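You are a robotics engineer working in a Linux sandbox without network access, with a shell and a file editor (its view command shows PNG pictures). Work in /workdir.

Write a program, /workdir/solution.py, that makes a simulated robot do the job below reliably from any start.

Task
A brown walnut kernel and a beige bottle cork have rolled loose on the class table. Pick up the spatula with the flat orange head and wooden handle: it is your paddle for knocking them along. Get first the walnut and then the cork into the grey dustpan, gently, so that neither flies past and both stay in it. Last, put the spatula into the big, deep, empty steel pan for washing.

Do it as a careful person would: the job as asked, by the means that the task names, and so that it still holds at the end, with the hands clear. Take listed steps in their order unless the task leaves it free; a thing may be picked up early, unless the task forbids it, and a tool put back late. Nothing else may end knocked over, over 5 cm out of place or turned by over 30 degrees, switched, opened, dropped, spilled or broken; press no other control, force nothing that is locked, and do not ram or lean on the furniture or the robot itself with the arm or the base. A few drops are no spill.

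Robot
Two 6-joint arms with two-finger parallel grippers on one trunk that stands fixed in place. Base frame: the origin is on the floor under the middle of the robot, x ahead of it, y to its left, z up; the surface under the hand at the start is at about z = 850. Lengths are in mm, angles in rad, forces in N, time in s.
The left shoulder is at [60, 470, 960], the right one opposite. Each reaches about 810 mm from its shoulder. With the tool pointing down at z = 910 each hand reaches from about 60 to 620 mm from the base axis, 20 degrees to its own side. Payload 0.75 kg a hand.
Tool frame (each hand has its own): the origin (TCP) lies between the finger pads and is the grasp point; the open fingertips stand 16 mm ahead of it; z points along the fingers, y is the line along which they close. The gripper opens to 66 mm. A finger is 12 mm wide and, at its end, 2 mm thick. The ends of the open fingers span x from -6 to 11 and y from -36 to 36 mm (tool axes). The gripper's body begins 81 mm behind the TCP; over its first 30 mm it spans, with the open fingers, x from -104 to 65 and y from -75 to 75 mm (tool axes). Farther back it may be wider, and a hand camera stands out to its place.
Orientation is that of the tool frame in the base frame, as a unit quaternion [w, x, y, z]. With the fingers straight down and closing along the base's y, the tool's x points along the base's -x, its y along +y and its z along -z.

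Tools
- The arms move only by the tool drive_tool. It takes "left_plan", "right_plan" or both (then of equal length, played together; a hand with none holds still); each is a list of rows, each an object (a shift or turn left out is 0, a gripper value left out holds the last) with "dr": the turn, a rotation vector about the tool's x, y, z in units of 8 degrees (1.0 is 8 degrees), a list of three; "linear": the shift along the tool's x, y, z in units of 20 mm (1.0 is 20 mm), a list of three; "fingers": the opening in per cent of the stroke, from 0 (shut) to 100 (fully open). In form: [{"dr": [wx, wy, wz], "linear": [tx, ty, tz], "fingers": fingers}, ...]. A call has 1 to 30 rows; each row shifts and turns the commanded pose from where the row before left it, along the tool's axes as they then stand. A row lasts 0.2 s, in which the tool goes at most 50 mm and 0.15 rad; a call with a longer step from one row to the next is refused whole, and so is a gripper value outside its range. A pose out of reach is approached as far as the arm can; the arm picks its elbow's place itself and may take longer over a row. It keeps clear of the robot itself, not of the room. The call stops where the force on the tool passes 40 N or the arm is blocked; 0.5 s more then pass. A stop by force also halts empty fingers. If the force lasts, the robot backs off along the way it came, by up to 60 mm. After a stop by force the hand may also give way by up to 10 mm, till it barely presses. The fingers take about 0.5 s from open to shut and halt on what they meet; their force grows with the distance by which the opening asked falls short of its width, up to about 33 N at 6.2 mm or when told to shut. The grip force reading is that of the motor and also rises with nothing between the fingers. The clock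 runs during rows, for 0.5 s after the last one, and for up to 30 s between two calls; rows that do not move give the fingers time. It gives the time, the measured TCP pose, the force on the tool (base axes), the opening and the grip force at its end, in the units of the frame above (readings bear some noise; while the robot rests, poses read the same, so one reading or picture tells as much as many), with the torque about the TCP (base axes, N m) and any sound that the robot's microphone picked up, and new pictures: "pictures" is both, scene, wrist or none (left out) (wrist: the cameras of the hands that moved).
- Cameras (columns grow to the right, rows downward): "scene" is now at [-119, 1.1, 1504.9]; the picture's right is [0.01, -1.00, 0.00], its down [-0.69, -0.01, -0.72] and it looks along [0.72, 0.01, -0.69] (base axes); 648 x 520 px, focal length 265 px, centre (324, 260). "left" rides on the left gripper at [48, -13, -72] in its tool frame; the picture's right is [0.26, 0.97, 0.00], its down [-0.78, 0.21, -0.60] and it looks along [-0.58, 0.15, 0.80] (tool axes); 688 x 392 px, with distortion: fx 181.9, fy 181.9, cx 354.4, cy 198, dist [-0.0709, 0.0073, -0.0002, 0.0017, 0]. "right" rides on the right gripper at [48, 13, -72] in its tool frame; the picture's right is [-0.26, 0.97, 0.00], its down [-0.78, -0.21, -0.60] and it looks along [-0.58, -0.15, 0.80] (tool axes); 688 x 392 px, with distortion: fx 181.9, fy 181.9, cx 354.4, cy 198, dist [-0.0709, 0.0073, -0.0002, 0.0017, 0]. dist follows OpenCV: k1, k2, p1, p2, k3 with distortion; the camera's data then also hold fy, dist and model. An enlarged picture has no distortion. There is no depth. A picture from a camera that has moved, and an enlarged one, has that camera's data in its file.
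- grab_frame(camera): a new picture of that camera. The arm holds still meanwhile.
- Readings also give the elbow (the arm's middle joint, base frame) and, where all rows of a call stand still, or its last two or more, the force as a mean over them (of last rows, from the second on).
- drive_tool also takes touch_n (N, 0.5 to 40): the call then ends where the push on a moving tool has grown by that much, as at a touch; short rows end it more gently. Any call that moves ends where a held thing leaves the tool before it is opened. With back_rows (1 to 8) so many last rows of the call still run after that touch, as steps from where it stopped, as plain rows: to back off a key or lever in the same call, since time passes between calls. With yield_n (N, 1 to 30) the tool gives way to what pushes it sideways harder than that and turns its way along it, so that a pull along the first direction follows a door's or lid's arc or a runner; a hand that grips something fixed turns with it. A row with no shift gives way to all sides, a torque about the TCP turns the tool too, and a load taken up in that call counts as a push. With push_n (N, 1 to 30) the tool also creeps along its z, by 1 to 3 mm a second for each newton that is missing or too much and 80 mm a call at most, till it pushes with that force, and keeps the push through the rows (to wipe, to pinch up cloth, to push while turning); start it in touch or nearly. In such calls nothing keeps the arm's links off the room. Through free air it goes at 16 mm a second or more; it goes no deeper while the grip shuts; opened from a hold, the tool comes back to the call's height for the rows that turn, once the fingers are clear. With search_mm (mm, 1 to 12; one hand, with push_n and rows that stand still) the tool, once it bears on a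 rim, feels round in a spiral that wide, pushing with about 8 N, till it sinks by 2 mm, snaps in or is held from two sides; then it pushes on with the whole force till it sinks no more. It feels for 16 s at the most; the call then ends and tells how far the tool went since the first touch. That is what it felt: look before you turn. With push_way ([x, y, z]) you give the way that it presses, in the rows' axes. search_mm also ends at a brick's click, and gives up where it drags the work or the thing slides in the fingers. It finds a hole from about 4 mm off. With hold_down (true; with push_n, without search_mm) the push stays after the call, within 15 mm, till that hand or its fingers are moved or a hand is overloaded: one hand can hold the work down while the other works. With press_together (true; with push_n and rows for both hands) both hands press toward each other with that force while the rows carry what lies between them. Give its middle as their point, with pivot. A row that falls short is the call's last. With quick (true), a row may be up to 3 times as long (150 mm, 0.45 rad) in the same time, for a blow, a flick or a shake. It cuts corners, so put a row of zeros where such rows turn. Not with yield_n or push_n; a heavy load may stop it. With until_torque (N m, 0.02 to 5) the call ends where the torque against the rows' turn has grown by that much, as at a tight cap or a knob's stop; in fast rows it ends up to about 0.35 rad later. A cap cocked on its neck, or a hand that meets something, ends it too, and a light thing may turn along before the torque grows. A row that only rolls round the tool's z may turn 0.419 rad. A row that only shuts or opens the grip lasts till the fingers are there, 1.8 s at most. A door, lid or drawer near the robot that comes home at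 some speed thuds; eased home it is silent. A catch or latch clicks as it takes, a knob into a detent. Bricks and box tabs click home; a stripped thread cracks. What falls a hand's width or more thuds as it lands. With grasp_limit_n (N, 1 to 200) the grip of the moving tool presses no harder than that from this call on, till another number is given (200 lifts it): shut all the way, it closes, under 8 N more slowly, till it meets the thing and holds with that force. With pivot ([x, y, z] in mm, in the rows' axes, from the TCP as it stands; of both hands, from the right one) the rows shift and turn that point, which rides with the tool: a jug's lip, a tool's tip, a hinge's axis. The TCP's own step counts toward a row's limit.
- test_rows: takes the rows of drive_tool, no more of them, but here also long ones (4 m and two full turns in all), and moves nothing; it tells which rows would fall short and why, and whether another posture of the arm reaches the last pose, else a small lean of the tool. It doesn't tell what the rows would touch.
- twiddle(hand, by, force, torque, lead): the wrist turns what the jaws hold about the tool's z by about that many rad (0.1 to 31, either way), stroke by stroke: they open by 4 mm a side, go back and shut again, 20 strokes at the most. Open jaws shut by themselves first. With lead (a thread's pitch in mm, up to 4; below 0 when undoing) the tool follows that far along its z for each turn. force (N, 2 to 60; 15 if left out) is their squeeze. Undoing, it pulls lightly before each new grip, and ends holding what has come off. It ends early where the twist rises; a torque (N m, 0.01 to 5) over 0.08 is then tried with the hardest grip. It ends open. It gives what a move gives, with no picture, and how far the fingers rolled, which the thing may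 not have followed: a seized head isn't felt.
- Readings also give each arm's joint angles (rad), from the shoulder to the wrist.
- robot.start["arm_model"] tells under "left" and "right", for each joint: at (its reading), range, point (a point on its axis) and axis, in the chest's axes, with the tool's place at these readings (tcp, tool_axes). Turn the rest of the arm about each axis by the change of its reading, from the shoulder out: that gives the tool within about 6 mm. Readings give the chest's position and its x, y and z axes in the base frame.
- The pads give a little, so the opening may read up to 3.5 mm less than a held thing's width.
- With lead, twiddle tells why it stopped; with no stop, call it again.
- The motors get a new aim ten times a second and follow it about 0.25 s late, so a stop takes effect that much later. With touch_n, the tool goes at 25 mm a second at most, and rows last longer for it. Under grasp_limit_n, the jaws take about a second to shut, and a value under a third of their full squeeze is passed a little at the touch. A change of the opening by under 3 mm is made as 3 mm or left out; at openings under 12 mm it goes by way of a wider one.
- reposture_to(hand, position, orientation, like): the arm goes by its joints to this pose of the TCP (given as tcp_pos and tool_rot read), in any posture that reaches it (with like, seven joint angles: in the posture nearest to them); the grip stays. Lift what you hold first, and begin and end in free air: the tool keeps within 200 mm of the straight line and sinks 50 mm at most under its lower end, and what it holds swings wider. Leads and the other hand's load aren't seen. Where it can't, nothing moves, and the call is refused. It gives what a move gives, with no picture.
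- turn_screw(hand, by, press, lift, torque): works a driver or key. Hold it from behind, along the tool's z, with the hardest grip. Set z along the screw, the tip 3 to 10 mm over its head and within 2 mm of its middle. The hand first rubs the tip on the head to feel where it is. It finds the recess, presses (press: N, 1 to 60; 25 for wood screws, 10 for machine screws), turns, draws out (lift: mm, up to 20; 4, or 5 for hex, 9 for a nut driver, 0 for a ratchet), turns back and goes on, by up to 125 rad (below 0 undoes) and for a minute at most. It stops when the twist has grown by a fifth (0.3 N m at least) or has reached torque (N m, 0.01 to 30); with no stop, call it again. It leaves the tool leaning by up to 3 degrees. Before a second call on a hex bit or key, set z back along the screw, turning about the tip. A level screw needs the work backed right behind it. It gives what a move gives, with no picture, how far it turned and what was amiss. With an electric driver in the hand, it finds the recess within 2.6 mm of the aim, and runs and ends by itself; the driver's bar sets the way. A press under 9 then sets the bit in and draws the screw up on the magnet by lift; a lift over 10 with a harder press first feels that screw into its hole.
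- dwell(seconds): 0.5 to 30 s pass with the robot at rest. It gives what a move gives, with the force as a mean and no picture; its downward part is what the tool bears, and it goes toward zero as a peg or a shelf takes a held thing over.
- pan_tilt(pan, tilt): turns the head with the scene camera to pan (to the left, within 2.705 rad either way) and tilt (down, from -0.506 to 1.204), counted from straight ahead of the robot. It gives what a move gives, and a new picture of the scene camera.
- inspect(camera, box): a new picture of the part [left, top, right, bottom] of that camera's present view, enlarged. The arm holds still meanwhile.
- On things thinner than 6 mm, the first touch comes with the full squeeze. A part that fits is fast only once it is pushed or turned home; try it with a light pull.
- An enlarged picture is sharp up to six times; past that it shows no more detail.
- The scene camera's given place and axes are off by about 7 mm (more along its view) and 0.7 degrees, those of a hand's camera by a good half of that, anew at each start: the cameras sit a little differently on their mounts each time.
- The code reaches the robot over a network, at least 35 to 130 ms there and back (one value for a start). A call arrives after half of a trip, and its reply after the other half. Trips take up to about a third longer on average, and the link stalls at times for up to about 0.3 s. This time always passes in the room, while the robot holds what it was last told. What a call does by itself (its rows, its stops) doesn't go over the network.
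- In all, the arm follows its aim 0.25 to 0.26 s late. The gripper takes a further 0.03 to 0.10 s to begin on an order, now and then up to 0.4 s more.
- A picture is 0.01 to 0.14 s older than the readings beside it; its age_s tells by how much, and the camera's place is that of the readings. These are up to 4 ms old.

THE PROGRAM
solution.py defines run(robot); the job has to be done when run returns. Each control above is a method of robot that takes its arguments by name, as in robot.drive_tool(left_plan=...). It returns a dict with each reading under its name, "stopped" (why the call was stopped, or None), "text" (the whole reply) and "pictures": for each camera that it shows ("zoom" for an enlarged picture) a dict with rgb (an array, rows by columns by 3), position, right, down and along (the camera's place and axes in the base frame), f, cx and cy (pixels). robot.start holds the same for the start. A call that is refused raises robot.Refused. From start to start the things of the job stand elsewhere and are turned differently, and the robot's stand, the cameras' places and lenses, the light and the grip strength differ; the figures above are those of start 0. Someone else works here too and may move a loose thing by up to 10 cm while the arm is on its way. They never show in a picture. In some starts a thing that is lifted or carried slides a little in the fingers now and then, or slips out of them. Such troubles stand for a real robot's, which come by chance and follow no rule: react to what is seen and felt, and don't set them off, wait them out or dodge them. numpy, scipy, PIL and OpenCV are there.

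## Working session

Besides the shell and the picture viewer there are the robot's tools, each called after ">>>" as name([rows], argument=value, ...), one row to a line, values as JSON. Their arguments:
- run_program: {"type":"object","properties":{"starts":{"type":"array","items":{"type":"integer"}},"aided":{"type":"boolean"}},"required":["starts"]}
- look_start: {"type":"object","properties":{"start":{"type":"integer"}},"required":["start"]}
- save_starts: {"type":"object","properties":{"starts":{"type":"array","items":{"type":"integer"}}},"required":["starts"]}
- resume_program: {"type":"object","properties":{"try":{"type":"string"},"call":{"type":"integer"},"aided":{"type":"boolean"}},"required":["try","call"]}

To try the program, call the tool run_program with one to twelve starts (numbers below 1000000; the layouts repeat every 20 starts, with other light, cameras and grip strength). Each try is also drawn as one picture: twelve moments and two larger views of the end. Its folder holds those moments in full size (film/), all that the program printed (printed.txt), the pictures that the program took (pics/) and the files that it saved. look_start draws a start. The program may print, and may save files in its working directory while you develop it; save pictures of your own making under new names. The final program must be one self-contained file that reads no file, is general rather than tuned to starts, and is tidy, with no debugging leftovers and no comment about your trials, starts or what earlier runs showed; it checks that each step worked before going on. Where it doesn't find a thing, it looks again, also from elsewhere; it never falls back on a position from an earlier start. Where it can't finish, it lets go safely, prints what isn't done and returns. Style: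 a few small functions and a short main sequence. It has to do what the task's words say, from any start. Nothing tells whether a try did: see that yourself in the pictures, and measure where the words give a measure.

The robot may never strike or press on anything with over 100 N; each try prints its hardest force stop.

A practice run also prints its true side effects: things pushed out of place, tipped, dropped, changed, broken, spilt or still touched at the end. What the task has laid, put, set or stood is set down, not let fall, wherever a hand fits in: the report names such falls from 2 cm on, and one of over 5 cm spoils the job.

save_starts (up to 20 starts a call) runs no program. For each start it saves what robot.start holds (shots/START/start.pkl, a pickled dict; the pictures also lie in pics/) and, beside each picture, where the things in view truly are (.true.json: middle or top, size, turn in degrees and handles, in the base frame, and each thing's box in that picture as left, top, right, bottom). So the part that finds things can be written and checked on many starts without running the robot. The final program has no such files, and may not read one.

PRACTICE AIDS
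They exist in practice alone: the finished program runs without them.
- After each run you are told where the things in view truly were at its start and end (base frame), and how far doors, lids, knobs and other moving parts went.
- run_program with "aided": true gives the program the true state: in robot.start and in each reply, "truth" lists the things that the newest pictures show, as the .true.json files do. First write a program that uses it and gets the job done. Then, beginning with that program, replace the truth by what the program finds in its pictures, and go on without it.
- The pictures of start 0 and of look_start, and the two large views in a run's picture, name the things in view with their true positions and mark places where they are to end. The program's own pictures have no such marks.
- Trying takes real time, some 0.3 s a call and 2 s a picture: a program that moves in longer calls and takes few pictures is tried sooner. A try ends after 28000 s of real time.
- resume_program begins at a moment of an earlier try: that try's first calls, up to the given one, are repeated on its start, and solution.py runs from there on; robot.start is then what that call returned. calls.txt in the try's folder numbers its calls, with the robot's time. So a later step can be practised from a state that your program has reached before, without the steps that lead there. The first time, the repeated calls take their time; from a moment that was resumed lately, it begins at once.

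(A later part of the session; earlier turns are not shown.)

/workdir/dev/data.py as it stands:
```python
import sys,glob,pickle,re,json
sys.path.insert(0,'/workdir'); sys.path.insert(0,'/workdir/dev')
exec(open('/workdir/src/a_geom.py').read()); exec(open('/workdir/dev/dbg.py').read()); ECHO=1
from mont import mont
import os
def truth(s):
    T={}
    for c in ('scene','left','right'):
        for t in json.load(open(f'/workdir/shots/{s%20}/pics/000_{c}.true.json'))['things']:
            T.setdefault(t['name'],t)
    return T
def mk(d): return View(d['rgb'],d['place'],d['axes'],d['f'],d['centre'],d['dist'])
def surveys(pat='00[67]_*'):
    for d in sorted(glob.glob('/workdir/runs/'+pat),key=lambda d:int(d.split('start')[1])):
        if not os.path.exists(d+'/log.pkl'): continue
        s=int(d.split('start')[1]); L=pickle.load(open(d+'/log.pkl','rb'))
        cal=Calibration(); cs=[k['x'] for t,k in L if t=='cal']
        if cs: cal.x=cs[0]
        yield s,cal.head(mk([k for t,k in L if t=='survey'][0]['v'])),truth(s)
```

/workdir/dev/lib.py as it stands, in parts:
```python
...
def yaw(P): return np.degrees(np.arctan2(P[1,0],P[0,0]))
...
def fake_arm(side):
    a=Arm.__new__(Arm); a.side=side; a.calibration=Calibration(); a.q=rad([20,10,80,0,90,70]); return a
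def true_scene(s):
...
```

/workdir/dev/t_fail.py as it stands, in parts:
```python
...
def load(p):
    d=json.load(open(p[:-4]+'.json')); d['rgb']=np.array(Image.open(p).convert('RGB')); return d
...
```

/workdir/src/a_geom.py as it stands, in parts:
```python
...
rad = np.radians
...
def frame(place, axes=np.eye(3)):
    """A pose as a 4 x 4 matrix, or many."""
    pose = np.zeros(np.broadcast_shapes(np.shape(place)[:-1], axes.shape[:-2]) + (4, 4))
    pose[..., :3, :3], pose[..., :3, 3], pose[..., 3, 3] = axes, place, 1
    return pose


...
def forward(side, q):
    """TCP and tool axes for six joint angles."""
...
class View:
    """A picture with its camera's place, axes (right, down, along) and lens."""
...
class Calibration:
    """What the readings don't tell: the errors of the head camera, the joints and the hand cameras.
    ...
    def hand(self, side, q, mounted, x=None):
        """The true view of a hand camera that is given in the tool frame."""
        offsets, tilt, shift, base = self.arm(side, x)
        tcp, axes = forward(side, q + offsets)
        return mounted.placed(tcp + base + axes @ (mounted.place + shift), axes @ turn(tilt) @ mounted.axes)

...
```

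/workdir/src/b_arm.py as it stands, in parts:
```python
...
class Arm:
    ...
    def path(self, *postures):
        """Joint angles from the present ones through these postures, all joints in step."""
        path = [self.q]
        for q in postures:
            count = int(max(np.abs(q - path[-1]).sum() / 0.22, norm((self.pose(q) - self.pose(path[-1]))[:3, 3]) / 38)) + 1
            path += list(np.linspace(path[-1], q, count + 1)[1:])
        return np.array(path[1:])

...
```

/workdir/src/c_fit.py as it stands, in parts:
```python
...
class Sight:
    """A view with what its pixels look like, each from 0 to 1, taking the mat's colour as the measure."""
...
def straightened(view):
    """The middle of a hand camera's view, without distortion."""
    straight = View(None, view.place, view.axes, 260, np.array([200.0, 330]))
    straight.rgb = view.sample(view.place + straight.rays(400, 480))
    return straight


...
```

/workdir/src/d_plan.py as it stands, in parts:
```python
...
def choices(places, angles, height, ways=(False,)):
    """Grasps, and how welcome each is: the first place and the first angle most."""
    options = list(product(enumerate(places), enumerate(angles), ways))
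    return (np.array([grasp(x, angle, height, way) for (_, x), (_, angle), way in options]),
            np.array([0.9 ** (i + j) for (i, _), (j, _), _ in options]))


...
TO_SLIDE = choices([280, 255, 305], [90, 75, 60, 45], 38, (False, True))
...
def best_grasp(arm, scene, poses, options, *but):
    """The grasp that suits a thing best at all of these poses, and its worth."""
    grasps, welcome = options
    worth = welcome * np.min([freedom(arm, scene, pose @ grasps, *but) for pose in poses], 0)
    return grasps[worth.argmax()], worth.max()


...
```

```bash
cd /workdir && cat src/d_plan.py
```

```text
# ---------------------------------------------------------------- planning grasps

HOVER = 50.0
BODY = np.array([(x, y, -81.0) for x in np.linspace(-104, 65, 7) for y in np.linspace(-75, 75, 6)]
                + [(x, y, -200.0) for x in (-45, 45) for y in (-45, 45)])
GRIPPER = np.vstack([BODY, [(x, y * (24 + 45 * s), 16 - 97 * s) for x in (-6, 11) for y in (-1, 1) for s in (0, 0.2, 0.45, 0.7)]])
SPATULA = np.array([(x, 0.0, 0.0) for x in range(-235, -80, 25)] + [(x, y, 0) for x in (-80, -40, 0) for y in (-26, 0, 26)])
ABOUT = frame(0 * UP, turn_z(np.pi))


def grasp(x, degrees, height, backward=False):
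    """The tool's pose on a level bar along x: pinching at x, fingertips at this height, sloping down toward +x or -x."""
    angle = rad(degrees)
    pad = [x, 0, height + 4 * np.sin(angle) + 5 * np.cos(angle)]
    return frame(pad, turn_z(np.pi * backward) @ turn_y(np.pi / 2 + angle)) @ frame(-PAD)


def choices(places, angles, height, ways=(False,)):
    """Grasps, and how welcome each is: the first place and the first angle most."""
    options = list(product(enumerate(places), enumerate(angles), ways))
    return (np.array([grasp(x, angle, height, way) for (_, x), (_, angle), way in options]),
            np.array([0.9 ** (i + j) for (i, _), (j, _), _ in options]))


TO_SWEEP = choices([-190], [70, 62, 54], -3)
TO_WASH = choices([-190], [90], -3)
TO_CARRY = choices([-110, -140, -175], [90, 75, 60, 45], -3, (False, True))
TO_SLIDE = choices([280, 255, 305], [90, 75, 60, 45], 38, (False, True))


def freedom(arm, scene, tool, *but):
    """From 0 to 1: how well the arm can come down on these poses of the tool, clear of everything."""
    clear = np.minimum(scene.clearance(put(tool, GRIPPER), *but).min(-1), put(tool, BODY)[..., 2].min(-1) - TABLE)
    return np.minimum(np.minimum(arm.ease(tool), arm.ease(raised(tool, HOVER))), ramp(clear, 1, 18))


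def best_grasp(arm, scene, poses, options, *but):
    """The grasp that suits a thing best at all of these poses, and its worth."""
    grasps, welcome = options
    worth = welcome * np.min([freedom(arm, scene, pose @ grasps, *but) for pose in poses], 0)
    return grasps[worth.argmax()], worth.max()


def resting_places(scene, taker, options):
    """Free places on the mat at which this arm could well take up the spatula, and their worth."""
    middles = table_grid(np.arange(scene.near + 40, 600, 35), np.arange(-210.0, 250, 35), 4.5).reshape(-1, 1, 3)
    places = (frame(middles, turn_z(rad(np.arange(0, 360, 15)))) @ frame([117.5, 0, 0])).reshape(-1, 4, 4)
    outline = put(places, SPATULA)
    room = [scene.clearance(outline)] + [(np.abs(put(inv(d), outline) - [106, 0, 0]) - [106, 120, 99]).max(-1) for d in (scene.dustpan, scene.home)]
    worth = ramp(np.min(room, (0, 2)), 10, 45) * ramp(outline[..., 0].min(-1) - scene.near, -15, 15)
    places, worth = places[worth > 0], worth[worth > 0]
    worth *= np.max([welcome * freedom(taker, scene, places @ g) for g, welcome in zip(*options)], 0)
    return places[worth > 0.4 * worth.max()], worth[worth > 0.4 * worth.max()]


def laying(seat, droop):
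    """The tool's poses, in the frame of the lying spatula, by which a drooping one is set down head first."""
    tool, angles = inv(seat), np.linspace(max(droop, 0), 0, int(max(droop, 0) / 0.04) + 1)
    return np.array([frame(-(tool @ drooped(seat, angle))[:3, 3]) @ tool for angle in angles])


def plan_relay(scene, carriers, taker, options):
    """Who lays the spatula where, so that the taker can get it: (arm, grasp, place).

    `carriers` lists (arm, laying poses, worth) for the ways in which it is or can be held now.
    """
    places, worth = resting_places(scene, taker, options)
    plans = []
    for arm, tools, welcome in carriers:
        total = welcome * worth * np.min([freedom(arm, scene, places @ tool) for tool in tools[::-max(len(tools) - 1, 1)]], 0)
        total /= 1 + norm(arm.joints(places @ tools[-1]) - arm.q, axis=1).clip(0, 9) / 40
        plans += [(np.nanmax(total), arm, tools[-1], places[np.nanargmax(total)])] if np.any(total > 0) else []
    if not plans:
        raise Trouble("there is no way to pass the spatula to the other hand")
    DEBUG('relay', max(plans, key=lambda plan: plan[0])[0])
    return max(plans, key=lambda plan: plan[0])[1:]


def place_in_pan(arm, scene, tools):
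    """The spatula's pose lying aslant in the pan that the arm reaches best by these laying poses."""
    places = scene.pan @ frame(7 * UP, turn_z(rad([31, -31, 149, -149]))) @ frame([113, 0, 0])
    ease = np.min([arm.ease(raised(places @ tool, height)) for tool in tools for height in (0, 120)], 0)
    DEBUG('pan ease', ease)
    return places[ease.argmax()] if ease.max() > 0 else None


# ---------------------------------------------------------------- planning pushes

NEVER = 3000.0
STEPS = [step for step in product(range(-2, 3), repeat=2) if np.gcd(*step) == 1]
RUN_UP = 13.0                                   # the blade comes down this far behind a thing


def shifted(array, by):
    return np.roll(array, -np.round(by).astype(int), (0, 1))


def plan_push(arm, seat, scene, name):
    """The cheapest series of straight pushes that gets a thing into the dustpan, searched on a 10 mm grid.

    The right arm only brings it to where the left one works well.
    Gives its cost and its first push: the spatula's pose as it comes down, the direction and the stroke.
    """
    axes, radius = scene.dustpan[:3, :3], RADIUS[name]
    thing = put(inv(scene.dustpan), scene.things[name])
    home = 40 + np.round(thing[:2] / 20).astype(int).clip(-30, 30)
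    local = table_grid(*(thing[k] + 2.5 * (np.arange(320) - 4 * home[k]) for k in (0, 1)), -TABLE)
    fine = put(scene.dustpan, local)
    fixed, higher = (scene.clearance(fine + h * UP, *scene.things) for h in (8, 45))
    loose = scene.clearance(fine + 8 * UP, name)
    cells, (x, y) = fine[::4, ::4], np.moveaxis(local[::4, ::4, :2], -1, 0)
    on_lip = (x > -radius - 8) & (x < 80) & (np.abs(y) < 125)
    rough = 1 + 8 * ramp(fixed[::4, ::4] - radius, 18, -2) ** 2 + 5 * ramp(loose[::4, ::4] - radius, 8, -8)
    rough += 8 * ramp(cells[..., 0] - scene.near, 25, -5) + NEVER * (cells[..., 0] < scene.near - 35)
    rough[:2] = rough[:, :2] = NEVER
    pushes = []
    for step in STEPS:
        way, stride = np.array(step) / norm(step), 10 * norm(step)
        across, direction = np.array([-way[1], way[0]]), axes[:, :2] @ way
        going = rough + on_lip * (1 - way[0]) * (12 + 12 * (x > 0))

        def room(field, behind, aside):
            return np.min([shifted(field, ((aside + w) * across - behind * way) / 2.5)[::4, ::4] for w in np.linspace(-26, 26, 5)], 0) - 4

        options, costs = [], []
        for aside, slant in product((0, -10, 10, -19, 19), (0, 15, -10, 30)):
            back = radius + 4 + RUN_UP
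            landing = np.minimum(room(loose, back, aside), room(higher, back + 37 * np.tan(rad(slant)), aside))
            passing = room(fixed, radius + 4, aside)
            for facing in (1, -1):
                blade = turn_z(np.arctan2(*facing * direction[1::-1])) @ turn_y(rad(90 - facing * slant))
                if aside == 0:
                    reach = arm.ease(frame(cells[::2, ::2] - (radius + 4) * direction + 35 * UP, blade) @ inv(seat))
                    reach *= put(frame(0 * UP, blade) @ inv(seat), BODY)[:, 2].min() > 103       # the hand passes over everything
                    options.append((blade, np.kron(reach, np.ones((2, 2)))))
                ease = options[len(costs) % 8][1]
                start = 70 + 2.5 * abs(aside) + 3 * abs(slant) + 300 * ramp(landing, 14, 1) ** 2
                start += NEVER * ((landing < 1) | (shifted(ease, -1.5 * way) == 0))
                moving = going + 2 * (1 - ease) + 8 * ramp(passing, 12, 0) ** 2 + NEVER * ((passing < 0) | (ease == 0))
                lengths = np.arange(1, int(200 / stride) + 1)
                run = np.cumsum([shifted(moving, k * np.array(step)) for k in lengths], 0) * stride
                costs.append((start + run + ((lengths * stride) ** 2 / 300)[:, None, None], blade, aside))
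        for k, least, best in zip(lengths, np.min([c[0] for c in costs], 0), np.argmin([c[0][:, home[0], home[1]] for c in costs], 0)):
            _, blade, aside = costs[best]
            place = cells[tuple(home)] - back * direction + aside * axes[:, :2] @ across
            pushes.append((least, k * np.array(step), (frame(place, blade), direction, RUN_UP + k * stride)))
    inside, handy = (x > 100) & (x < 170) & (np.abs(y) < 100), norm(cells - lifted([scene.near + 90, 10]), axis=-1) < 60
    onward = goal = np.where(inside if arm.side == "left" else handy, 0, NEVER)
    for _ in range(7):
        totals = [cost + shifted(onward, by) for cost, by, _ in pushes]
        value = np.min(totals, 0).clip(0, NEVER)
        onward = np.minimum(goal, np.where(on_lip, NEVER, ndimage.uniform_filter(value, 3)))
    return value[tuple(home)], pushes[np.argmin([total[tuple(home)] for total in totals])][2]


def floor_under(scene, points):
    """The height that the blade must keep at these points to pass over the dustpan's lip and floor."""
    x, y, _ = put(inv(scene.dustpan), points).T
    return np.max(np.interp(x, [-25, -4, 38, 58, 80, 212], [0, 1.5, 7.5, 7.5, 4.5, 4.5], 0, 0) * (np.abs(y) < 125))


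def plan_shift(arm, scene, name):
    """Where along its length the dustpan had best stand for sweeping; None if this thing is out of reach anyhow."""
    trial, plans = copy(scene), []
    for shift in range(0, 280, 40):
        trial.dustpan = scene.dustpan @ frame([shift, 0, 0])
        on_mat = put(trial.dustpan, np.array([212, 0, 0]))[0] > scene.near
        if shift == 0 or on_mat and best_grasp(arm, scene, [scene.dustpan, trial.dustpan], TO_SLIDE, "grip", "walls")[1] > 0.1:
            costs = {other: plan_push(arm, inv(TO_SWEEP[0][1]), trial, other)[0] for other, place in scene.things.items()
                     if place is not None and (other == name or scene.depth(other) < 70)}
            DEBUG('shift', shift, np.round(list(costs.values())))
            if costs[name] < NEVER:
                plans.append((sum(costs.values()) + 400 * (shift > 0) + 2 * shift, trial.dustpan))
            if plans and plans[-1][0] < 800 * len(costs):
                break
    return min(plans, key=lambda plan: plan[0])[1] if plans else None
```

```bash
cd /workdir && cat src/e_job.py
```

```text
# ---------------------------------------------------------------- the job

REST = rad([-17, 0, 80, 0, 100, 73])            # hand out of the head's view, over the neighbouring mat
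TOUR = rad([[48, 10, 70, 0, 100, 48], [45, 5, 92, 30, 32, 140], [48, 15, 72, -20, 65, -60]])
LOOKOUTS = np.vstack([rad([[20, 15, 65, 0, 100, 20], [45, 15, 65, 0, 100, 45], [15, 10, 70, 0, 100, 105]]), REST])
FINGERTIP = np.array([5.0, 0, 16])
GAPS = (4.0, 4.0, 1.0, 6.5, -1.0)               # under the blade's edge; the next is taken when a push achieves nothing
FLICK = ((3, 8), (9, 16), (20, 22))             # forward and up, to roll a thing over the lip's edge


def apart(a, b, middle):
    """How far two poses of a thing differ, a degree counting as 2 mm."""
    return max(norm(put(a, middle) - put(b, middle)), 2 * np.degrees(np.arccos(np.clip(a[:3, 0] @ b[:3, 0], -1, 1))))


class Job:
    """The robot with what it knows. A step gives True if its goal is seen to be reached; else it does one thing toward it."""

    def __init__(self, robot):
        self.calibration = Calibration()
        self.arms = self.left, self.right = [Arm(robot, side, self.calibration) for side in ("left", "right")]
        self.head = Head(robot, self.calibration)
        self.scene = self.overview = self.pushed = None
        self.holder = self.first_seat = self.level = self.seat = self.droop = None
        self.inside, self.misses = {"walnut": False, "cork": False}, 0
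        self.meddled = self.startled = self.washed = False

    # Looking and moving about

    def held(self):
        return self.holder.pose() @ self.seat if self.holder else None

    def park(self):
        for arm in self.arms:
            if self.scene is None:
                arm.reposture(REST)
            elif np.abs(arm.q - REST).max() > 0.1:
                self.travel(arm, REST)

    def look(self):
        """Take the hands out of the way and see how everything stands."""
        self.park()
        self.measure_seat()
        self.overview = self.head.survey()
        try:
            scene = Scene(self.calibration.head(self.overview), self.held())
        except Trouble:
            self.head.turn()
            raise
        if self.scene:                          # the dustpan's proper place moves with it unless the robot moved it
            scene.home = self.scene.home if self.meddled else scene.dustpan @ inv(self.scene.dustpan) @ self.scene.home
        if self.pushed and scene.things[self.pushed] is not None:
            self.misses += norm(scene.things[self.pushed] - self.scene.things[self.pushed]) < 15
        self.scene, self.meddled, self.pushed = scene, False, None
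        DEBUG_SCENE(self)

    def measure_seat(self):
        if self.holder and self.holder.gap < 7:
            self.holder = None
        if self.holder:
            _, tilt, shift, _ = self.calibration.arm(self.holder.side)
            view = self.holder.picture()
            self.level, self.droop = find_seat(view.placed(view.place + shift, turn(tilt) @ view.axes), self.first_seat)
            self.seat = drooped(self.level, self.droop)
            DEBUG_SEAT(self, view)

    def sight(self, arm):
        """Take a hand picture and learn the arm's errors from it."""
        view = arm.picture()
        self.calibration.update(arm.side, arm.q, view, self.overview)
        KEEP('sight', v=vars(view), q=arm.q, side=arm.side, x=self.calibration.x.copy(), s=dict(vars(self.scene)), held=self.held())
        return Sight(straightened(self.calibration.hand(arm.side, arm.q, view)))

    def search(self, found):
        """Look down with the hands' cameras for what the head doesn't see."""
        for arm in self.arms:
            for q in LOOKOUTS:
                if not found():
                    self.travel(arm, q)
                    self.scene.add(self.sight(arm), self.held())
            self.park()
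        return found()

    def travel(self, arm, q, fingers=None):
        """Swing to a posture, raising the arm on the way as far as needed."""
        if not np.isfinite(q).all():
            raise Trouble(f"the {arm.side} arm can't reach that far")
        points = np.vstack([GRIPPER, put(self.seat, SPATULA)]) if arm is self.holder else GRIPPER

        def risk(path):
            swept = put(np.array([arm.pose(step) for step in path]), points)
            room = np.minimum(self.scene.clearance(swept), swept[..., 2] - TABLE - 20).min(1)
            return np.sum(ramp(room, 35, -5) ** 3) + len(path) / 100

        starts = [arm.q] + [start for start in arm.joints(np.array([raised(arm.pose(), h) for h in (60, 130)])) if joint_room(start) > 0]
        lifts = np.outer(rad([0, 8, 16, 24, 32]), [0, -1, 0, 0, 0, 0])
        paths = [arm.path(start, start + lift, q + lift, q) for start, lift in product(starts, lifts)]
        DEBUG('travel', arm.side, np.degrees(q).round(), round(float(min(map(risk, paths))), 2))
        arm.follow(min(paths, key=risk), fingers)

    def approach(self, arm, pose, fingers=None):
        """Go to a pose over the work and make sure that nothing was moved meanwhile. Gives the hand's sight."""
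        self.travel(arm, arm.joints(pose), fingers)
        sight, glance = self.sight(arm), Sight(self.head.look_at(lifted([self.scene.near + 200, 0]), 480))
        self.startled = self.scene.changed(glance, self.held()) and not self.startled
        if self.startled:
            DEBUG_VIEW('startled', glance, [])
            raise Trouble("something was moved")
        return sight

    def calibrate(self):
        """Show each hand's camera the mat from different postures."""
        unsure = [arm for arm in self.arms if self.calibration.pictures[arm.side] < 3]
        for arm in unsure:
            for q in TOUR:
                self.travel(arm, q)
                self.sight(arm)
            self.park()
        return not unsure

    # Taking and laying down

    def come_down(self, arm, tool, point):
        for height, step in ((25, 12), (8, 6), (0, 4)):
            arm.line(raised(tool, height), step)
        arm.settle(tool, point)

    def take_spatula(self, arm, tool):
        spatula = self.scene.spatula
        sight = self.approach(arm, raised(spatula @ tool, HOVER), fingers=65)
        _, seen = fit_spatula(sight, spatula)
        middle = put(seen, np.outer(np.arange(-225, -85, 5), [1, 0, 0]))
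        wood, mat = (sight.view.sample(middle, looks).mean() for looks in (sight.brown, sight.mat))
        DEBUG_VIEW('take', sight, [put(seen, HANDLE), put(seen, BLADE)], wood, mat, (inv(spatula) @ seen)[:3, 3], apart(seen, spatula, HANDLE.mean(0)))
        if wood < 0.3 + 2 * mat or apart(seen, spatula, HANDLE.mean(0)) > 14:
            raise Trouble("the spatula isn't where it was")
        self.come_down(arm, seen @ tool, FINGERTIP)
        arm.grip(0)
        DEBUG('gripped', arm.gap, arm.reply[arm.side + '_grip_force'], (inv(seen @ tool) @ arm.pose())[:3, 3])
        if 11 < arm.gap < 19:
            self.holder, self.droop = arm, 0.0
            self.first_seat = self.level = self.seat = inv(tool)
        else:
            arm.grip(65)
        arm.line(raised(seen @ tool, HOVER), 10)

    def lay_spatula(self, place, rise=HOVER):
        """Set the spatula down, its head first where that droops, let go and rise."""
        arm, arc = self.holder, place @ laying(self.level, self.droop)
        self.approach(arm, raised(arc[0], rise))
        arm.settle(raised(arc[0], rise), FINGERTIP, (3, 3, 6))
        self.come_down(arm, arc[0], FINGERTIP)
        if len(arc) > 1:
            arm.follow(arm.joints(arc[1:]))
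            arm.settle(arc[-1], FINGERTIP)
        DEBUG_TRUTH(self, 'release')
        arm.grip(50)
        self.holder = None
        arm.line(raised(arc[-1], rise), 12)

    def fetch(self, taker, options):
        """One step toward this arm holding the spatula with one of these grasps."""
        if self.holder:
            return self.lay_spatula(plan_relay(self.scene, [(self.holder, laying(self.level, self.droop), 1)], taker, options)[2])
        if not self.search(lambda: self.scene.spatula is not None):
            raise Trouble("the spatula wasn't found")
        tool, worth = best_grasp(taker, self.scene, [self.scene.spatula], options)
        if worth > 0.3:
            return self.take_spatula(taker, tool)
        grasps, welcome = TO_CARRY
        carriers = [(arm, [tool], worth) for arm in self.arms
                    for tool, worth in zip(grasps, welcome * freedom(arm, self.scene, self.scene.spatula @ grasps)) if worth]
        arm, tool, place = plan_relay(self.scene, carriers, taker, options)
        self.take_spatula(arm, tool)
        if self.holder:
            self.lay_spatula(place)

    # The dustpan

    def slide_dustpan(self, goal):
        """Move the dustpan by its handle, unless it stands there already."""
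        arm, dustpan = self.left, self.scene.dustpan
        if apart(dustpan, goal, np.array([170, 0, 0])) < 25:
            return True
        if arm is self.holder:
            return self.fetch(self.right, TO_WASH)
        tool, worth = best_grasp(arm, self.scene, [dustpan, goal], TO_SLIDE, "grip", "walls")
        if worth == 0:
            raise Trouble("the dustpan's handle is out of reach")
        self.approach(arm, raised(dustpan @ tool, HOVER), fingers=80)
        self.meddled = True
        self.come_down(arm, dustpan @ tool, FINGERTIP)
        try:
            arm.grip(0)
            DEBUG_TRUTH(self, 'handle', arm.gap)
            count = int(norm((goal - dustpan)[:3, 3]) / 30) + 1
            for pose in between(dustpan, goal, count) if arm.gap > 12 else []:
                arm.line(pose @ tool, 6)
            DEBUG_TRUTH(self, 'slid', arm.gap)
        finally:
            arm.grip(80)
            arm.line(raised(arm.pose(), HOVER), 12)

    def restore(self):
        return self.slide_dustpan(self.scene.home)

    def dustpan_creep(self):
        """Where along its length the dustpan stands now, counted from where it stood in the overview."""
        dustpan = self.scene.dustpan
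        sight, shifts = Sight(self.head.look_at(put(dustpan, np.array([100, 0, 20])))), np.arange(-6, 30, 0.25)
        return shifts[np.argmax([sight.edges(put(dustpan, DUSTPAN_EDGES + [x, 0, 0])) for x in shifts])]

    # Sweeping

    def sweep(self, name):
        scene = self.scene
        if not self.search(lambda: scene.things[name] is not None or self.inside[name]):
            raise Trouble(f"the {name} wasn't found")
        self.inside[name] = scene.things[name] is None or scene.depth(name) > (70 if self.inside[name] else 88)
        if self.inside[name] or self.push(self.left, name):
            return self.inside[name]
        stand = plan_shift(self.left, scene, name)
        if stand is None:
            self.push(self.right, name) or self.fetch(self.right, TO_SWEEP)
        elif self.holder is self.right or self.slide_dustpan(stand):
            self.fetch(self.left, TO_SWEEP)

    def push(self, arm, name):
        """Make the next push, if this arm holds the spatula fit for it."""
        if arm is not self.holder:
            return False
        angle, lever = np.degrees(np.arccos(self.seat[2, 0])), -put(inv(self.seat), PAD)[0]
        if not (38 < angle < 85 and 165 < lever < 212):
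            return False
        cost, push = plan_push(arm, self.seat, self.scene, name)
        if cost < NEVER:
            self.stroke(name, *push)
        return cost < NEVER

    def stroke(self, name, blade, way, length):
        """Bring the blade down behind a thing and push. Where it catches on the dustpan's lip, flick it over."""
        arm, scene, tip, gap = self.holder, self.scene, self.seat[:3, 3], GAPS[self.misses % len(GAPS)]

        def tool(ahead, rise=0.0):
            edge = put(frame(way * ahead) @ blade, BLADE[BLADE[:, 0] > -2])
            return frame(way * ahead + UP * (TABLE + floor_under(scene, edge) + gap + rise - edge[:, 2].min())) @ blade @ inv(self.seat)

        def depth(ahead):
            x, y, _ = put(inv(scene.dustpan), blade[:3, 3] + way * (ahead + 4))
            return x if abs(y) < 125 and way @ scene.dustpan[:3, 0] > 0.5 else -np.inf

        DEBUG('PUSH', name, blade[:2, 3], way[:2] * 10, length, 'depth', depth(0), depth(length), 'gap', gap)
        self.approach(arm, tool(0, HOVER))
        self.meddled, self.pushed = True, name
        arm.settle(tool(0, HOVER), tip, (4, 4, 6))
        self.come_down(arm, tool(0), tip)
        DEBUG_TRUTH(self, 'down', name)
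        done, creep = 0.0, self.dustpan_creep() if depth(length) > -36 else None
        while done < length:
            done = min(length, done + (6 if -42 < depth(done) < -8 else np.clip(-36 - depth(done), 6, 22) if depth(done) < -8 else 14))
            arm.line(tool(done), 6)
            caught = depth(done) > -36 and self.dustpan_creep() > creep + np.interp(depth(done), [0, 40], [1.9, 7])
            DEBUG_TRUTH(self, 'd%.0f' % max(depth(done), -999), name) if depth(done) > -36 or done == length else None
            if caught:
                DEBUG('FLICK')
                arm.follow(arm.joints(np.array([tool(done + ahead, rise) for ahead, rise in FLICK])))
                done += FLICK[-1][0]
                DEBUG_TRUTH(self, 'flicked', name)
                break
        else:
            arm.line(tool(done - 6, 8), 6)
        arm.line(tool(done - 6, HOVER), 15)

    # The end

    def wash(self):
        if self.washed:
            return True
        place = place_in_pan(self.right, self.scene, laying(self.level, self.droop)) if self.holder is self.right else None
        if place is None:
            return self.fetch(self.right, TO_WASH)
        self.lay_spatula(raised(place, 6), 120)
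        sight = self.sight(self.right)
        match, seen = fit_spatula(sight, place)
        DEBUG_VIEW('washed', sight, [put(seen, HANDLE), put(seen, BLADE)], match, (inv(place) @ seen)[:3, 3])
        self.washed = match > 0.5 and apart(seen, place, HANDLE.mean(0)) < 50

    def let_go(self):
        """Leave things safe: the spatula on the table, the dustpan in its place, the hands clear."""
        self.look()
        if self.holder:
            self.fetch(self.holder, TO_CARRY)
            self.look()
        self.restore()
        self.park()


def run(robot):
    job = Job(robot)
    steps = {"calibrating the arms": job.calibrate,
             "the walnut into the dustpan": lambda: job.sweep("walnut"),
             "the cork into the dustpan": lambda: job.sweep("cork"),
             "the dustpan back in its place": job.restore,
             "the spatula into the steel pan": job.wash}
    undone, troubles = list(steps), []
    for _ in range(60):
        try:
            job.look()
            undone = list(steps)
            while undone and steps[undone[0]]():
                undone.pop(0)
            troubles = []
        except (Trouble, robot.Refused) as trouble:
            DEBUG('TROUBLE', trouble)
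            troubles.append(trouble)
        if not undone or len(troubles) > 4:
            break
    if undone:
        try:
            job.let_go()
        except (Trouble, robot.Refused) as trouble:
            troubles.append(trouble)
        print("Not done:", "; ".join(undone), *(f"({trouble})" for trouble in troubles[-1:]))
```

```bash
cd /workdir && cat dev/lib.py dev/seatv.py dev/sv.py dev/brief.sh dev/strokes.sh dev/dbgv.sh; ls runs/013; ls runs/013/*168* | head -50
```

```text
exec(open('/workdir/dev/data.py').read())
for f in ('b_arm','c_fit','d_plan'): exec(compile(open(f'/workdir/src/{f}.py').read(),f'/workdir/src/{f}.py','exec'))
import time
def yaw(P): return np.degrees(np.arctan2(P[1,0],P[0,0]))
def wrap(a,p=360): return (a+p/2)%p-p/2
def fake_arm(side):
    a=Arm.__new__(Arm); a.side=side; a.calibration=Calibration(); a.q=rad([20,10,80,0,90,70]); return a
def true_scene(s):
    T=truth(s); sc=Scene.__new__(Scene); m=T['baking mat']['centre'] if 'baking mat' in T else [650,0]
    sc.near,sc.far=m[0]-250,m[0]+250
    t=T['dustpan']; sc.dustpan=frame(lifted(np.array(t['centre'])+171.5*heading(rad(t['yaw']))),turn_z(rad(t['yaw']+180)))
    t=T['deep steel pan']; sc.pan=frame(lifted(t['centre']),turn_z(rad(t['yaw'])))
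    t=T['dough spatula']; sc.spatula=frame(lifted(np.array(t['centre'])+117.5*heading(rad(t['yaw'])),4.5),turn_z(rad(t['yaw'])))
    sc.things={'walnut':lifted(T['walnut kernel']['centre']),'cork':lifted(T['bottle cork']['centre'])}
    return sc
import sys; sys.path.insert(0,'dev')
from t_seat2 import *
ims=[]
for a in sys.argv[1:]:
    r,ns=a.split(':'); ns=[int(x) for x in ns.split(',')]
    for k,v in seats('runs/'+r):
        if k['n'] in ns:
            s=Sight(straightened(v)); im=s.view.rgb.copy(); now=drooped(*find_seat(v,k['before']))
            for S,c in ((k['seat'],(0,0,255)),(now,(0,255,0))):
                for b in (HANDLE,BLADE): cv2.polylines(im,[s.hull(put(S,b)).round().astype(np.int32)],True,c,1)
            ims.append(np.vstack([im,np.dstack([s.brown*255]*3).astype(np.uint8)]))
Image.fromarray(np.hstack(ims)).resize((300*len(ims),720)).save('v/b.png')
import sys; sys.path.insert(0,'dev')
from lib import *
import pickle
from PIL import Image
# usage: sv.py run n1,n2,.. : survey crop round things, with brown mask
r=sys.argv[1]; ns=[int(x) for x in sys.argv[2].split(',')]; ims=[]
for t,k in pickle.load(open('runs/'+r+'/log.pkl','rb')):
    if t=='scene' and k['n'] in ns:
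        cal=Calibration(); cal.x=k['x']; s=Sight(cal.head(View(**k['v'])))
        c=np.mean([k['T'][n]['centre'] for n in ('walnut kernel','bottle cork')],0); u,v=s.view.pixels(c).astype(int)
        w=int(sys.argv[3]) if len(sys.argv)>3 else 70
        sl=np.s_[max(v-w,0):v+w,max(u-w,0):u+w]
        ims.append(np.vstack([cv2.resize(x[sl],(330,330),interpolation=cv2.INTER_CUBIC) for x in (s.view.rgb,np.dstack([s.brown*255]*3).astype(np.uint8))]))
Image.fromarray(np.hstack(ims)).save('v/a.png')
#!/bin/bash
# compact story of a run
grep -E "PUSH|TROUBLE|shift|relay|gripped|release|handle|slid|flicked|seat angle|washed|startled|STOP|SOUND|CRASH|END|SCENE" runs/$1/debug.txt | python3 -c "
import sys,re
o=[]
for l in sys.stdin:
    m=re.match(r'\s*\d+\s+(\d+) #(\d+)\s+(.*)',l); t,n,s=m.groups()
    if s.startswith('SCENE'): o.append('\n#%s D%s'%(n,re.search(r'\((.*?)\)',s).group(1).replace(' t0','').replace(' 32 ',' ')))
    elif s.startswith('PUSH'):
        m=re.match(r'PUSH (\w)\w+ \[(.*?)\] \[(.*?)\] (\S+) depth (\S+) (\S+) gap (\S+)',s); f=lambda x:','.join('%.0f'%float(v) for v in x.split())
        o.append('P%s(%s>%s L%s d%s g%s)'%(m[1],f(m[2]),f(m[3]),f(m[4]),'-' if 'inf' in m[5] else f(m[5]),f(m[7])))
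    elif s.startswith('seat'): m=re.match(r'seat angle (\S+) pad \[\s*(\S+)',s); o.append('a%.0f/%.0f'%(float(m[1]),-float(m[2])))
    elif s.startswith('flicked'): o.append('flick '+re.search(s.split()[1][0].upper()+r' (\(.*?\))',s[20:]).group(1))
    elif s.startswith('shift'): o.append(re.sub(r'\s+',' ',s.replace('shift ','s').replace('.','')))
    elif s.startswith(('release','handle','slid','gripped')): o.append(s.split()[0])
    else: o.append(s[:100])
print(*o)
"
#!/bin/bash
awk -v a=$2 -v b=$3 '{n=substr($3,2)+0; if(n>=a&&n<=b)print}' runs/$1/debug.txt | grep -E " D \(|PUSH|FLICK" | sed -E 's/^ *[0-9]+ +[0-9]+ //; s/ +/ /g; s/tip \[[^]]*\] //' | if [ "$4" = c ]; then sed -E 's/W \([^)]*\) //'; else sed -E 's/C \([^)]*\) //'; fi
#!/bin/bash
grep -vE "things |travel|dustpan 0\.| pan 0\.|fit \[|sight |seat fit|bared|    d-?[0-9]+ " runs/$1/debug.txt | cut -c1-${2:-200}ls: cannot access 'runs/013': No such file or directory
ls: cannot access 'runs/013/*168*': No such file or directory
```

```bash
cd /workdir && cat > /tmp/r.py <<'E'
import sys; sys.path.insert(0,'dev')
from lib import *
for q in ([-17,0,80,0,100,73],[-14,16,58,0,106,76],[-14,12,62,0,106,76],[-14,18,55,0,107,76]):
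    for s in ('left','right'):
        p,a=forward(s,rad(q)); print(s,q,p.round(),a.round(2).T.tolist())
E
python3 /tmp/r.py
```

```text
left [-17, 0, 80, 0, 100, 73] [ 400.  574. 1112.] [[0.0, -1.0, -0.0], [-1.0, -0.0, -0.0], [0.0, 0.0, -1.0]]
right [-17, 0, 80, 0, 100, 73] [ 400. -574. 1112.] [[0.0, 1.0, -0.0], [1.0, -0.0, 0.0], [0.0, -0.0, -1.0]]
left [-14, 16, 58, 0, 106, 76] [ 476.  574. 1115.] [[0.0, -1.0, -0.0], [-1.0, -0.0, -0.0], [0.0, 0.0, -1.0]]
right [-14, 16, 58, 0, 106, 76] [ 476. -574. 1115.] [[0.0, 1.0, -0.0], [1.0, -0.0, 0.0], [0.0, -0.0, -1.0]]
left [-14, 12, 62, 0, 106, 76] [ 457.  569. 1124.] [[0.0, -1.0, -0.0], [-1.0, -0.0, -0.0], [0.0, 0.0, -1.0]]
right [-14, 12, 62, 0, 106, 76] [ 457. -569. 1124.] [[0.0, 1.0, -0.0], [1.0, -0.0, 0.0], [0.0, -0.0, -1.0]]
left [-14, 18, 55, 0, 107, 76] [ 484.  576. 1115.] [[0.0, -1.0, -0.0], [-1.0, -0.0, -0.0], [0.0, 0.0, -1.0]]
right [-14, 18, 55, 0, 107, 76] [ 484. -576. 1115.] [[0.0, 1.0, -0.0], [1.0, -0.0, 0.0], [0.0, -0.0, -1.0]]
```

```bash
cd /workdir && ls runs | tail -30; ls runs/013*168* | head; dev/brief.sh $(basename runs/013*168*) | head -30
```

```text
009_start69
009_start89
010_start120
010_start121
010_start125
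010_start129
011_start140
011_start142
011_start145
011_start153
012_start200
012_start201
012_start202
012_start203
012_start204
012_start205
012_start206
012_start207
012_start208
012_start209
012_start210
012_start211
013_start161
013_start163
013_start167
013_start168
013_start171
013_start174
013_start175
013_start178
calls.txt
debug.txt
dv_043_take.png
dv_074_take.png
film
film.png
log.pkl
pics
printed.txt
solution.py

#5 D533 352 y-1 
#25 D533 352 y-1 s0 [1907 2483] s40 [1100 1396] s80 [ 772 1089] handle slid 
#40 D453 345 y-1 s0 [ 845 1040] relay 0.22 gripped release 
#71 D453 345 y-1 s0 [ 793 1060] gripped a71/186 
#88 D453 345 y-1 Pw(529,176>10,-0 L63 d- g4) a70/190 
#109 D453 345 y-1 Pw(583,151>9,4 L102 d- g4) a71/186 
#134 D453 345 y-1 Pw(693,183>-4,9 L80 d- g4) a71/186 
#151 D453 345 y-1 Pw(679,262>-10,0 L143 d-54 g4) flick (613 268 6 y-102 t14) a72/185 
#183 D448 348 y-3 Pw(642,265>-10,1 L113 d-24 g4) flick (597 269 8 y-103 t13) a72/185 
#210 D444 350 y-4 Pw(628,268>-10,1 L103 d-15 g4) a72/190 
#244 D443 350 y-4 Pc(554,50>1,10 L83 d- g4) a72/190 
#268 D443 350 y-4 Pc(522,133>9,4 L192 d- g4) a73/187 
#293 D445 348 y-3 Pc(751,198>-10,0 L23 d- g4) a72/191 
#310 D445 348 y-3 Pc(735,176>-7,7 L84 d- g1) a72/191 
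#328 D445 348 y-3 Pc(681,221>-4,9 L80 d- g1) a73/187 
#345 D445 348 y-3 Pc(675,306>-10,0 L143 d-57 g1) flick (593 303 18 y-26 t15) a73/186 
#377 D417 356 y-9 Pc(624,299>-10,2 L133 d-40 g1) flick (556 304 17 y23 t7) a73/184 
#411 D383 370 y-17 Pc(577,283>-7,7 L147 d-38 g1) flick (532 326 20 y36 t41) a69/184 
#443 D363 373 31 y-11 t1 Pc(565,302>-8,6 L147 d-35 g1) flick (518 353 18 y-24 t52) a69/187 
#471 D346 375 31 y-5 t1 Pc(547,364>-9,5 L125 d-25 g1) flick (505 409 16 y-123 t89) a69/186 
#494 D342 375 31 y-4 t1 Pc(535,424>-9,-4 L102 d-13 g1) flick (484 404 17 y-117 t89) a69/184 
#516 D333 372 31 y-1 t1 Pc(518,407>-10,0 L93 d-7 g1) flick (468 436 19 y-107 t89) a69/186 
#542 D329 371 31 y0 t1 Pc(505,445>-9,-4 L80 d1 g1) flick (397 377 16 y-175 t97) a69/186 
#566 D318 359 30 y3 t1 TROUBLE the cork wasn't found a69/186 
#585 D318 359 30 y3 t1 Pc(487,371>-10,-1 L83 d7 g1) a68/188 
#620 D316 358 30 y4 t1 TROUBLE the cork wasn't found a68/186 
#639 D316 358 30 y4 t1 TROUBLE the cork wasn't found a68/186 
#658 D316 358 30 y4 t1 Pc(489,353>-10,-1 L83 d5 g1) a68/186 
#693 D313 358 30 y5 t1 TROUBLE the cork wasn't found a68/186 
```

```bash
cd /workdir && dev/brief.sh 013_start175; awk '{n=substr($3,2)+0; if(n>=566&&n<=595)print}' runs/013_start168/debug.txt | grep -E "things|sight|SCENE|walnut" | cut -c1-200
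cat > dev/hv.py <<'E'
import sys; sys.path.insert(0,'dev')
from lib import *
import pickle
from PIL import Image
r=sys.argv[1]; ns=[int(x) for x in sys.argv[2].split(',')]; ims=[]
L=pickle.load(open('runs/'+r+'/log.pkl','rb'))
print([k['n'] for t,k in L if t=='sight'])
for t,k in L:
    if t=='sight' and k['n'] in ns:
        cal=Calibration(); cal.x=k['x']; s=Sight(straightened(cal.hand(k['side'],k['q'],View(**k['v']))))
        ims.append(np.vstack([s.view.rgb,np.dstack([s.beige*255]*3).astype(np.uint8)]))
Image.fromarray(np.hstack(ims)).save('v/a.png')
E
python3 dev/hv.py 013_start168 587,591,660
```

```text
#5 D574 252 y174 
#25 D574 252 y174 s0 [1168 1414] s40 [719 996] s80 [661 946] handle slid 
#45 D652 241 y174 s0 [660 939] relay 0.93 gripped release 
#66 D650 239 y175 s0 [661 939] gripped a66/190 
#78 D650 238 y175 Pw(456,-8>-4,9 L125 d- g4) a63/191 
#97 D650 238 y175 Pw(395,87>5,8 L80 d- g4) a61/194 
#115 D650 238 y175 Pw(420,131>1,10 L33 d- g4) a61/194 
#130 D650 238 y175 Pw(413,186>10,-1 L153 d-57 g4) a55/195 
#175 D651 235 y174 Pc(604,-0>-8,5 L192 d- g4) a42/200 
#206 D650 233 y174 Pc(477,74>-8,5 L58 d- g4) a26/203 
#227 D650 233 y174 s0 [492] relay 0.61 release 
#244 D650 231 y177 s0 [518] gripped a71/190 
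#257 D650 231 y177 Pc(418,63>0,10 L103 d- g4) a66/196 
#275 D650 231 y177 Pc(408,131>5,9 L58 d- g4) a62/200 
#291 D650 231 y177 Pc(408,187>10,-0 L153 d-65 g4) flick (478 178 19 y-94 t43) a48/204 
#313 D653 232 y178 Pc(455,177>10,-0 L113 d-22 g4) a40/204 
#350 D655 232 y178 relay 0.95 release 
#365 D656 233 y178 TROUBLE the dustpan's handle is out of reach 
#367 D656 233 y178 TROUBLE the dustpan's handle is out of reach 
#369 D656 233 y178 TROUBLE the dustpan's handle is out of reach 
#371 D656 233 y178 TROUBLE the dustpan's handle is out of reach 
#373 D656 233 y178 TROUBLE the dustpan's handle is out of reach 
#375 D656 233 y178 END real 2231
2838  858 #566 things walnut 1.65 1.41 [17.5 63.9 67.5] 0.1 0.0 [402.6 293.7] 0.94
2838  858 #566 SCENE dp [319.6 356.5] -176 (318 359 30 y3 t1) pan [ 653.1 -306.7] 177 (654 -313 50 y177 t0) sp None (397 640 227 y91 t18)
2838  858 #566        walnut [404.3 294.6] in dp [90.9 67.2] (402 294 9 y-91 t19) cork None (294 384 12 y-41 t96)
2854  865 #568 sight left 152 153 0.8
2854  865 #568 things walnut 1.45 1.43 [13.8 60.7 63.9] 0.12 0.0 [402.  293.7] 0.09
2854  865 #568 things walnut 2.64 1.64 [12.6 54.7 56.1] 0.16 0.0 [449.5 338.6] 0.13
2861  868 #570 sight left 64 72 0.3
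2861  868 #570 things cork 4.93 1.49 [ 6.8 31.3 49.6] 0.14 0.46 [376.7 164.3] 0.21
2861  868 #570 things walnut 2.45 1.54 [11.9 51.8 63.5] 0.09 0.0 [402.2 295.1] 0.57
2873  874 #572 sight left 49 49 0.5
2874  874 #572 things walnut 0.77 1.15 [14.  60.8 62. ] 0.12 0.0 [401.8 291.9] 0.24
2874  874 #572 things cork 4.45 1.9 [ 8.  38.7 54.4] 0.34 0.0 [458.2 380.4] 0.21
2884  878 #574 things cork 4.25 1.52 [ 7.5 31.6 63.2] 0.23 0.51 [397.7 563. ] 0.11
2901  883 #576 sight right 205 216 1.0
2912  886 #578 sight right 144 154 1.1
2927  892 #580 sight right 35 38 0.6
2945  895 #585 things walnut 1.67 1.4 [17.7 63.8 67.2] 0.11 0.0 [402.5 293.7] 0.94
2945  895 #585 SCENE dp [319.5 356.5] -176 (318 359 30 y3 t1) pan [ 653.  -306.9] 177 (654 -313 50 y177 t0) sp None (397 640 225 y91 t19)
2945  895 #585        walnut [404.1 294.6] in dp [91.  67.1] (402 294 9 y-91 t19) cork None (294 384 12 y-41 t96)
2962  903 #587 sight left 153 155 0.6
2963  903 #587 things walnut 1.5 1.44 [13.8 60.5 63.5] 0.12 0.0 [402.1 294. ] 0.09
2963  903 #587 things walnut 2.65 1.46 [12.5 53.  54.6] 0.18 0.0 [449.5 338.5] 0.14
2973  907 #589 sight left 73 77 0.9
2973  907 #589 things walnut 2.61 1.58 [11.5 51.6 63.2] 0.09 0.0 [402.4 294.2] 0.56
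2986  912 #591 sight left 50 50 0.6
2986  912 #591 things walnut 0.75 1.11 [13.8 60.7 61.4] 0.11 0.0 [402.2 291.1] 0.22
2986  912 #591 things cork 3.95 1.53 [ 7.9 38.6 53.9] 0.33 0.0 [455.3 369.8] 0.18
3023  925 #595 sight left 96 100 0.3
[7, 9, 12, 16, 18, 21, 27, 42, 56, 73, 91, 112, 136, 154, 186, 213, 246, 271, 296, 312, 330, 348, 381, 413, 445, 473, 497, 520, 545, 568, 570, 572, 574, 576, 578, 580, 582, 587, 589, 591, 595, 622, 624, 626, 628, 630, 632, 634, 636, 641, 643, 645, 647, 649, 651, 653, 655, 660, 662, 664, 668, 695, 697, 699, 701, 703, 705, 707, 709, 714, 716, 718, 722, 750, 752, 754, 758, 785, 787, 789, 791, 793, 795, 797, 799, 804, 806, 808, 810, 812, 814, 816, 818, 823, 825, 827, 829, 831, 833, 835, 837, 842, 844, 846, 848, 850, 852, 854, 856, 861, 880]
```

View /workdir/v/a.png

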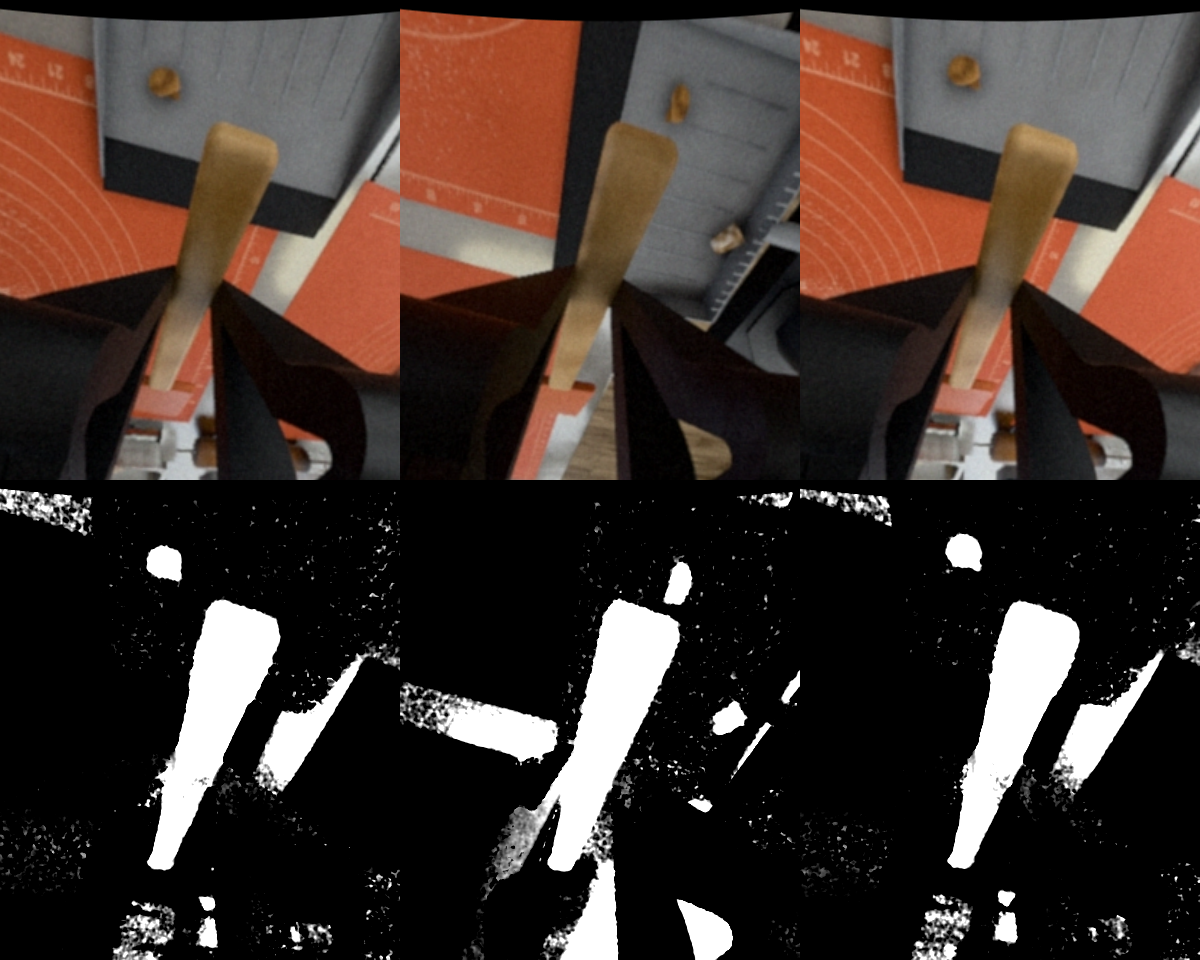

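```bash
cd /workdir && cat > /tmp/r.py <<'E'
import sys; sys.path.insert(0,'dev')
from lib import *
arm=fake_arm('left')
T2 = choices([280, 255, 305, 235], [90, 75, 60, 45, 30], 38, (False, True))
for s in (5,7,8,13,15,17,18):
    sc=true_scene(s); sc.home=sc.dustpan; print(s,'near',sc.near,sc.dustpan[:2,3],round(yaw(sc.dustpan)))
    for opt in (TO_SLIDE,T2):
        print('   ',[round(float(best_grasp(arm,sc,[sc.dustpan@frame([x,0,0])],opt,'grip','walls')[1]),2) for x in range(0,280,20)])
E
python3 /tmp/r.py; for r in 013_start167 013_start178 011_start145 011_start153; do dev/brief.sh $r | sed -n 2,3p; done
```

```text
5 near 350.0 [778.5 271. ] 179
    [1.0, 1.0, 1.0, 1.0, 1.0, 1.0, 1.0, 1.0, 1.0, 1.0, 1.0, 1.0, 1.0, 1.0]
    [1.0, 1.0, 1.0, 1.0, 1.0, 1.0, 1.0, 1.0, 1.0, 1.0, 1.0, 1.0, 1.0, 1.0]
7 near 300.0 [283.2 313.9] -8
    [1.0, 0.9, 0.9, 0.9, 0.81, 0.81, 0.81, 0.73, 0.73, 0.7, 0.66, 0.0, 0.0, 0.0]
    [1.0, 0.9, 0.9, 0.9, 0.81, 0.81, 0.81, 0.73, 0.73, 0.7, 0.66, 0.53, 0.26, 0.21]
8 near 400 [704.5 349. ] 179
    [1.0, 1.0, 1.0, 1.0, 1.0, 1.0, 1.0, 1.0, 1.0, 1.0, 1.0, 1.0, 0.9, 0.9]
    [1.0, 1.0, 1.0, 1.0, 1.0, 1.0, 1.0, 1.0, 1.0, 1.0, 1.0, 1.0, 0.9, 0.9]
13 near 250.0 [661.8 248.9] -172
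    [1.0, 1.0, 1.0, 1.0, 1.0, 1.0, 1.0, 1.0, 1.0, 1.0, 0.9, 0.73, 0.66, 0.51]
    [1.0, 1.0, 1.0, 1.0, 1.0, 1.0, 1.0, 1.0, 1.0, 1.0, 0.9, 0.73, 0.66, 0.53]
15 near 350.0 [403.4 269.9] -6
    [0.73, 0.73, 0.73, 0.66, 0.48, 0.0, 0.0, 0.0, 0.0, 0.0, 0.0, 0.0, 0.0, 0.0]
    [0.73, 0.73, 0.73, 0.66, 0.53, 0.39, 0.28, 0.23, 0.0, 0.0, 0.0, 0.0, 0.0, 0.0]
17 near 300.0 [354.1 268.8] -10
    [0.81, 0.81, 0.78, 0.73, 0.73, 0.66, 0.58, 0.0, 0.0, 0.0, 0.0, 0.0, 0.0, 0.0]
    [0.81, 0.81, 0.78, 0.73, 0.73, 0.66, 0.58, 0.47, 0.32, 0.26, 0.0, 0.0, 0.0, 0.0]
18 near 250.0 [281.5 232. ] 1
    [1.0, 0.9, 0.9, 0.81, 0.81, 0.81, 0.73, 0.73, 0.73, 0.66, 0.27, 0.0, 0.0, 0.0]
    [1.0, 0.9, 0.9, 0.81, 0.81, 0.81, 0.73, 0.73, 0.73, 0.66, 0.57, 0.5, 0.4, 0.17]
#5 D453 290 y172 
#25 D453 290 y172 s0 [2219 2378] s40 [2038 2327] s80 [1113 1502] s120 [ 726 1153] s160 [ 662 1080] handle slid 
#5 D453 235 y-179 
#25 D453 235 y-179 s0 [1484 1320] s40 [835 641] s80 [790 580] s120 [692 565] s160 [579 643] handle slid 
#5 D607 274 y-1 
#25 D607 274 y-1 s0 [2598 2599] s40 [2575 2544] s80 [2510 2184] s120 [2095 2061] s160 [1246 1142] s200 [1069 930] handle slid 
#5 D492 225 y8 
#25 D492 225 y8 s0 [2064] s40 [2244] s80 [1549] s120 [1060] s160 [963] s200 [860] handle slid 
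```

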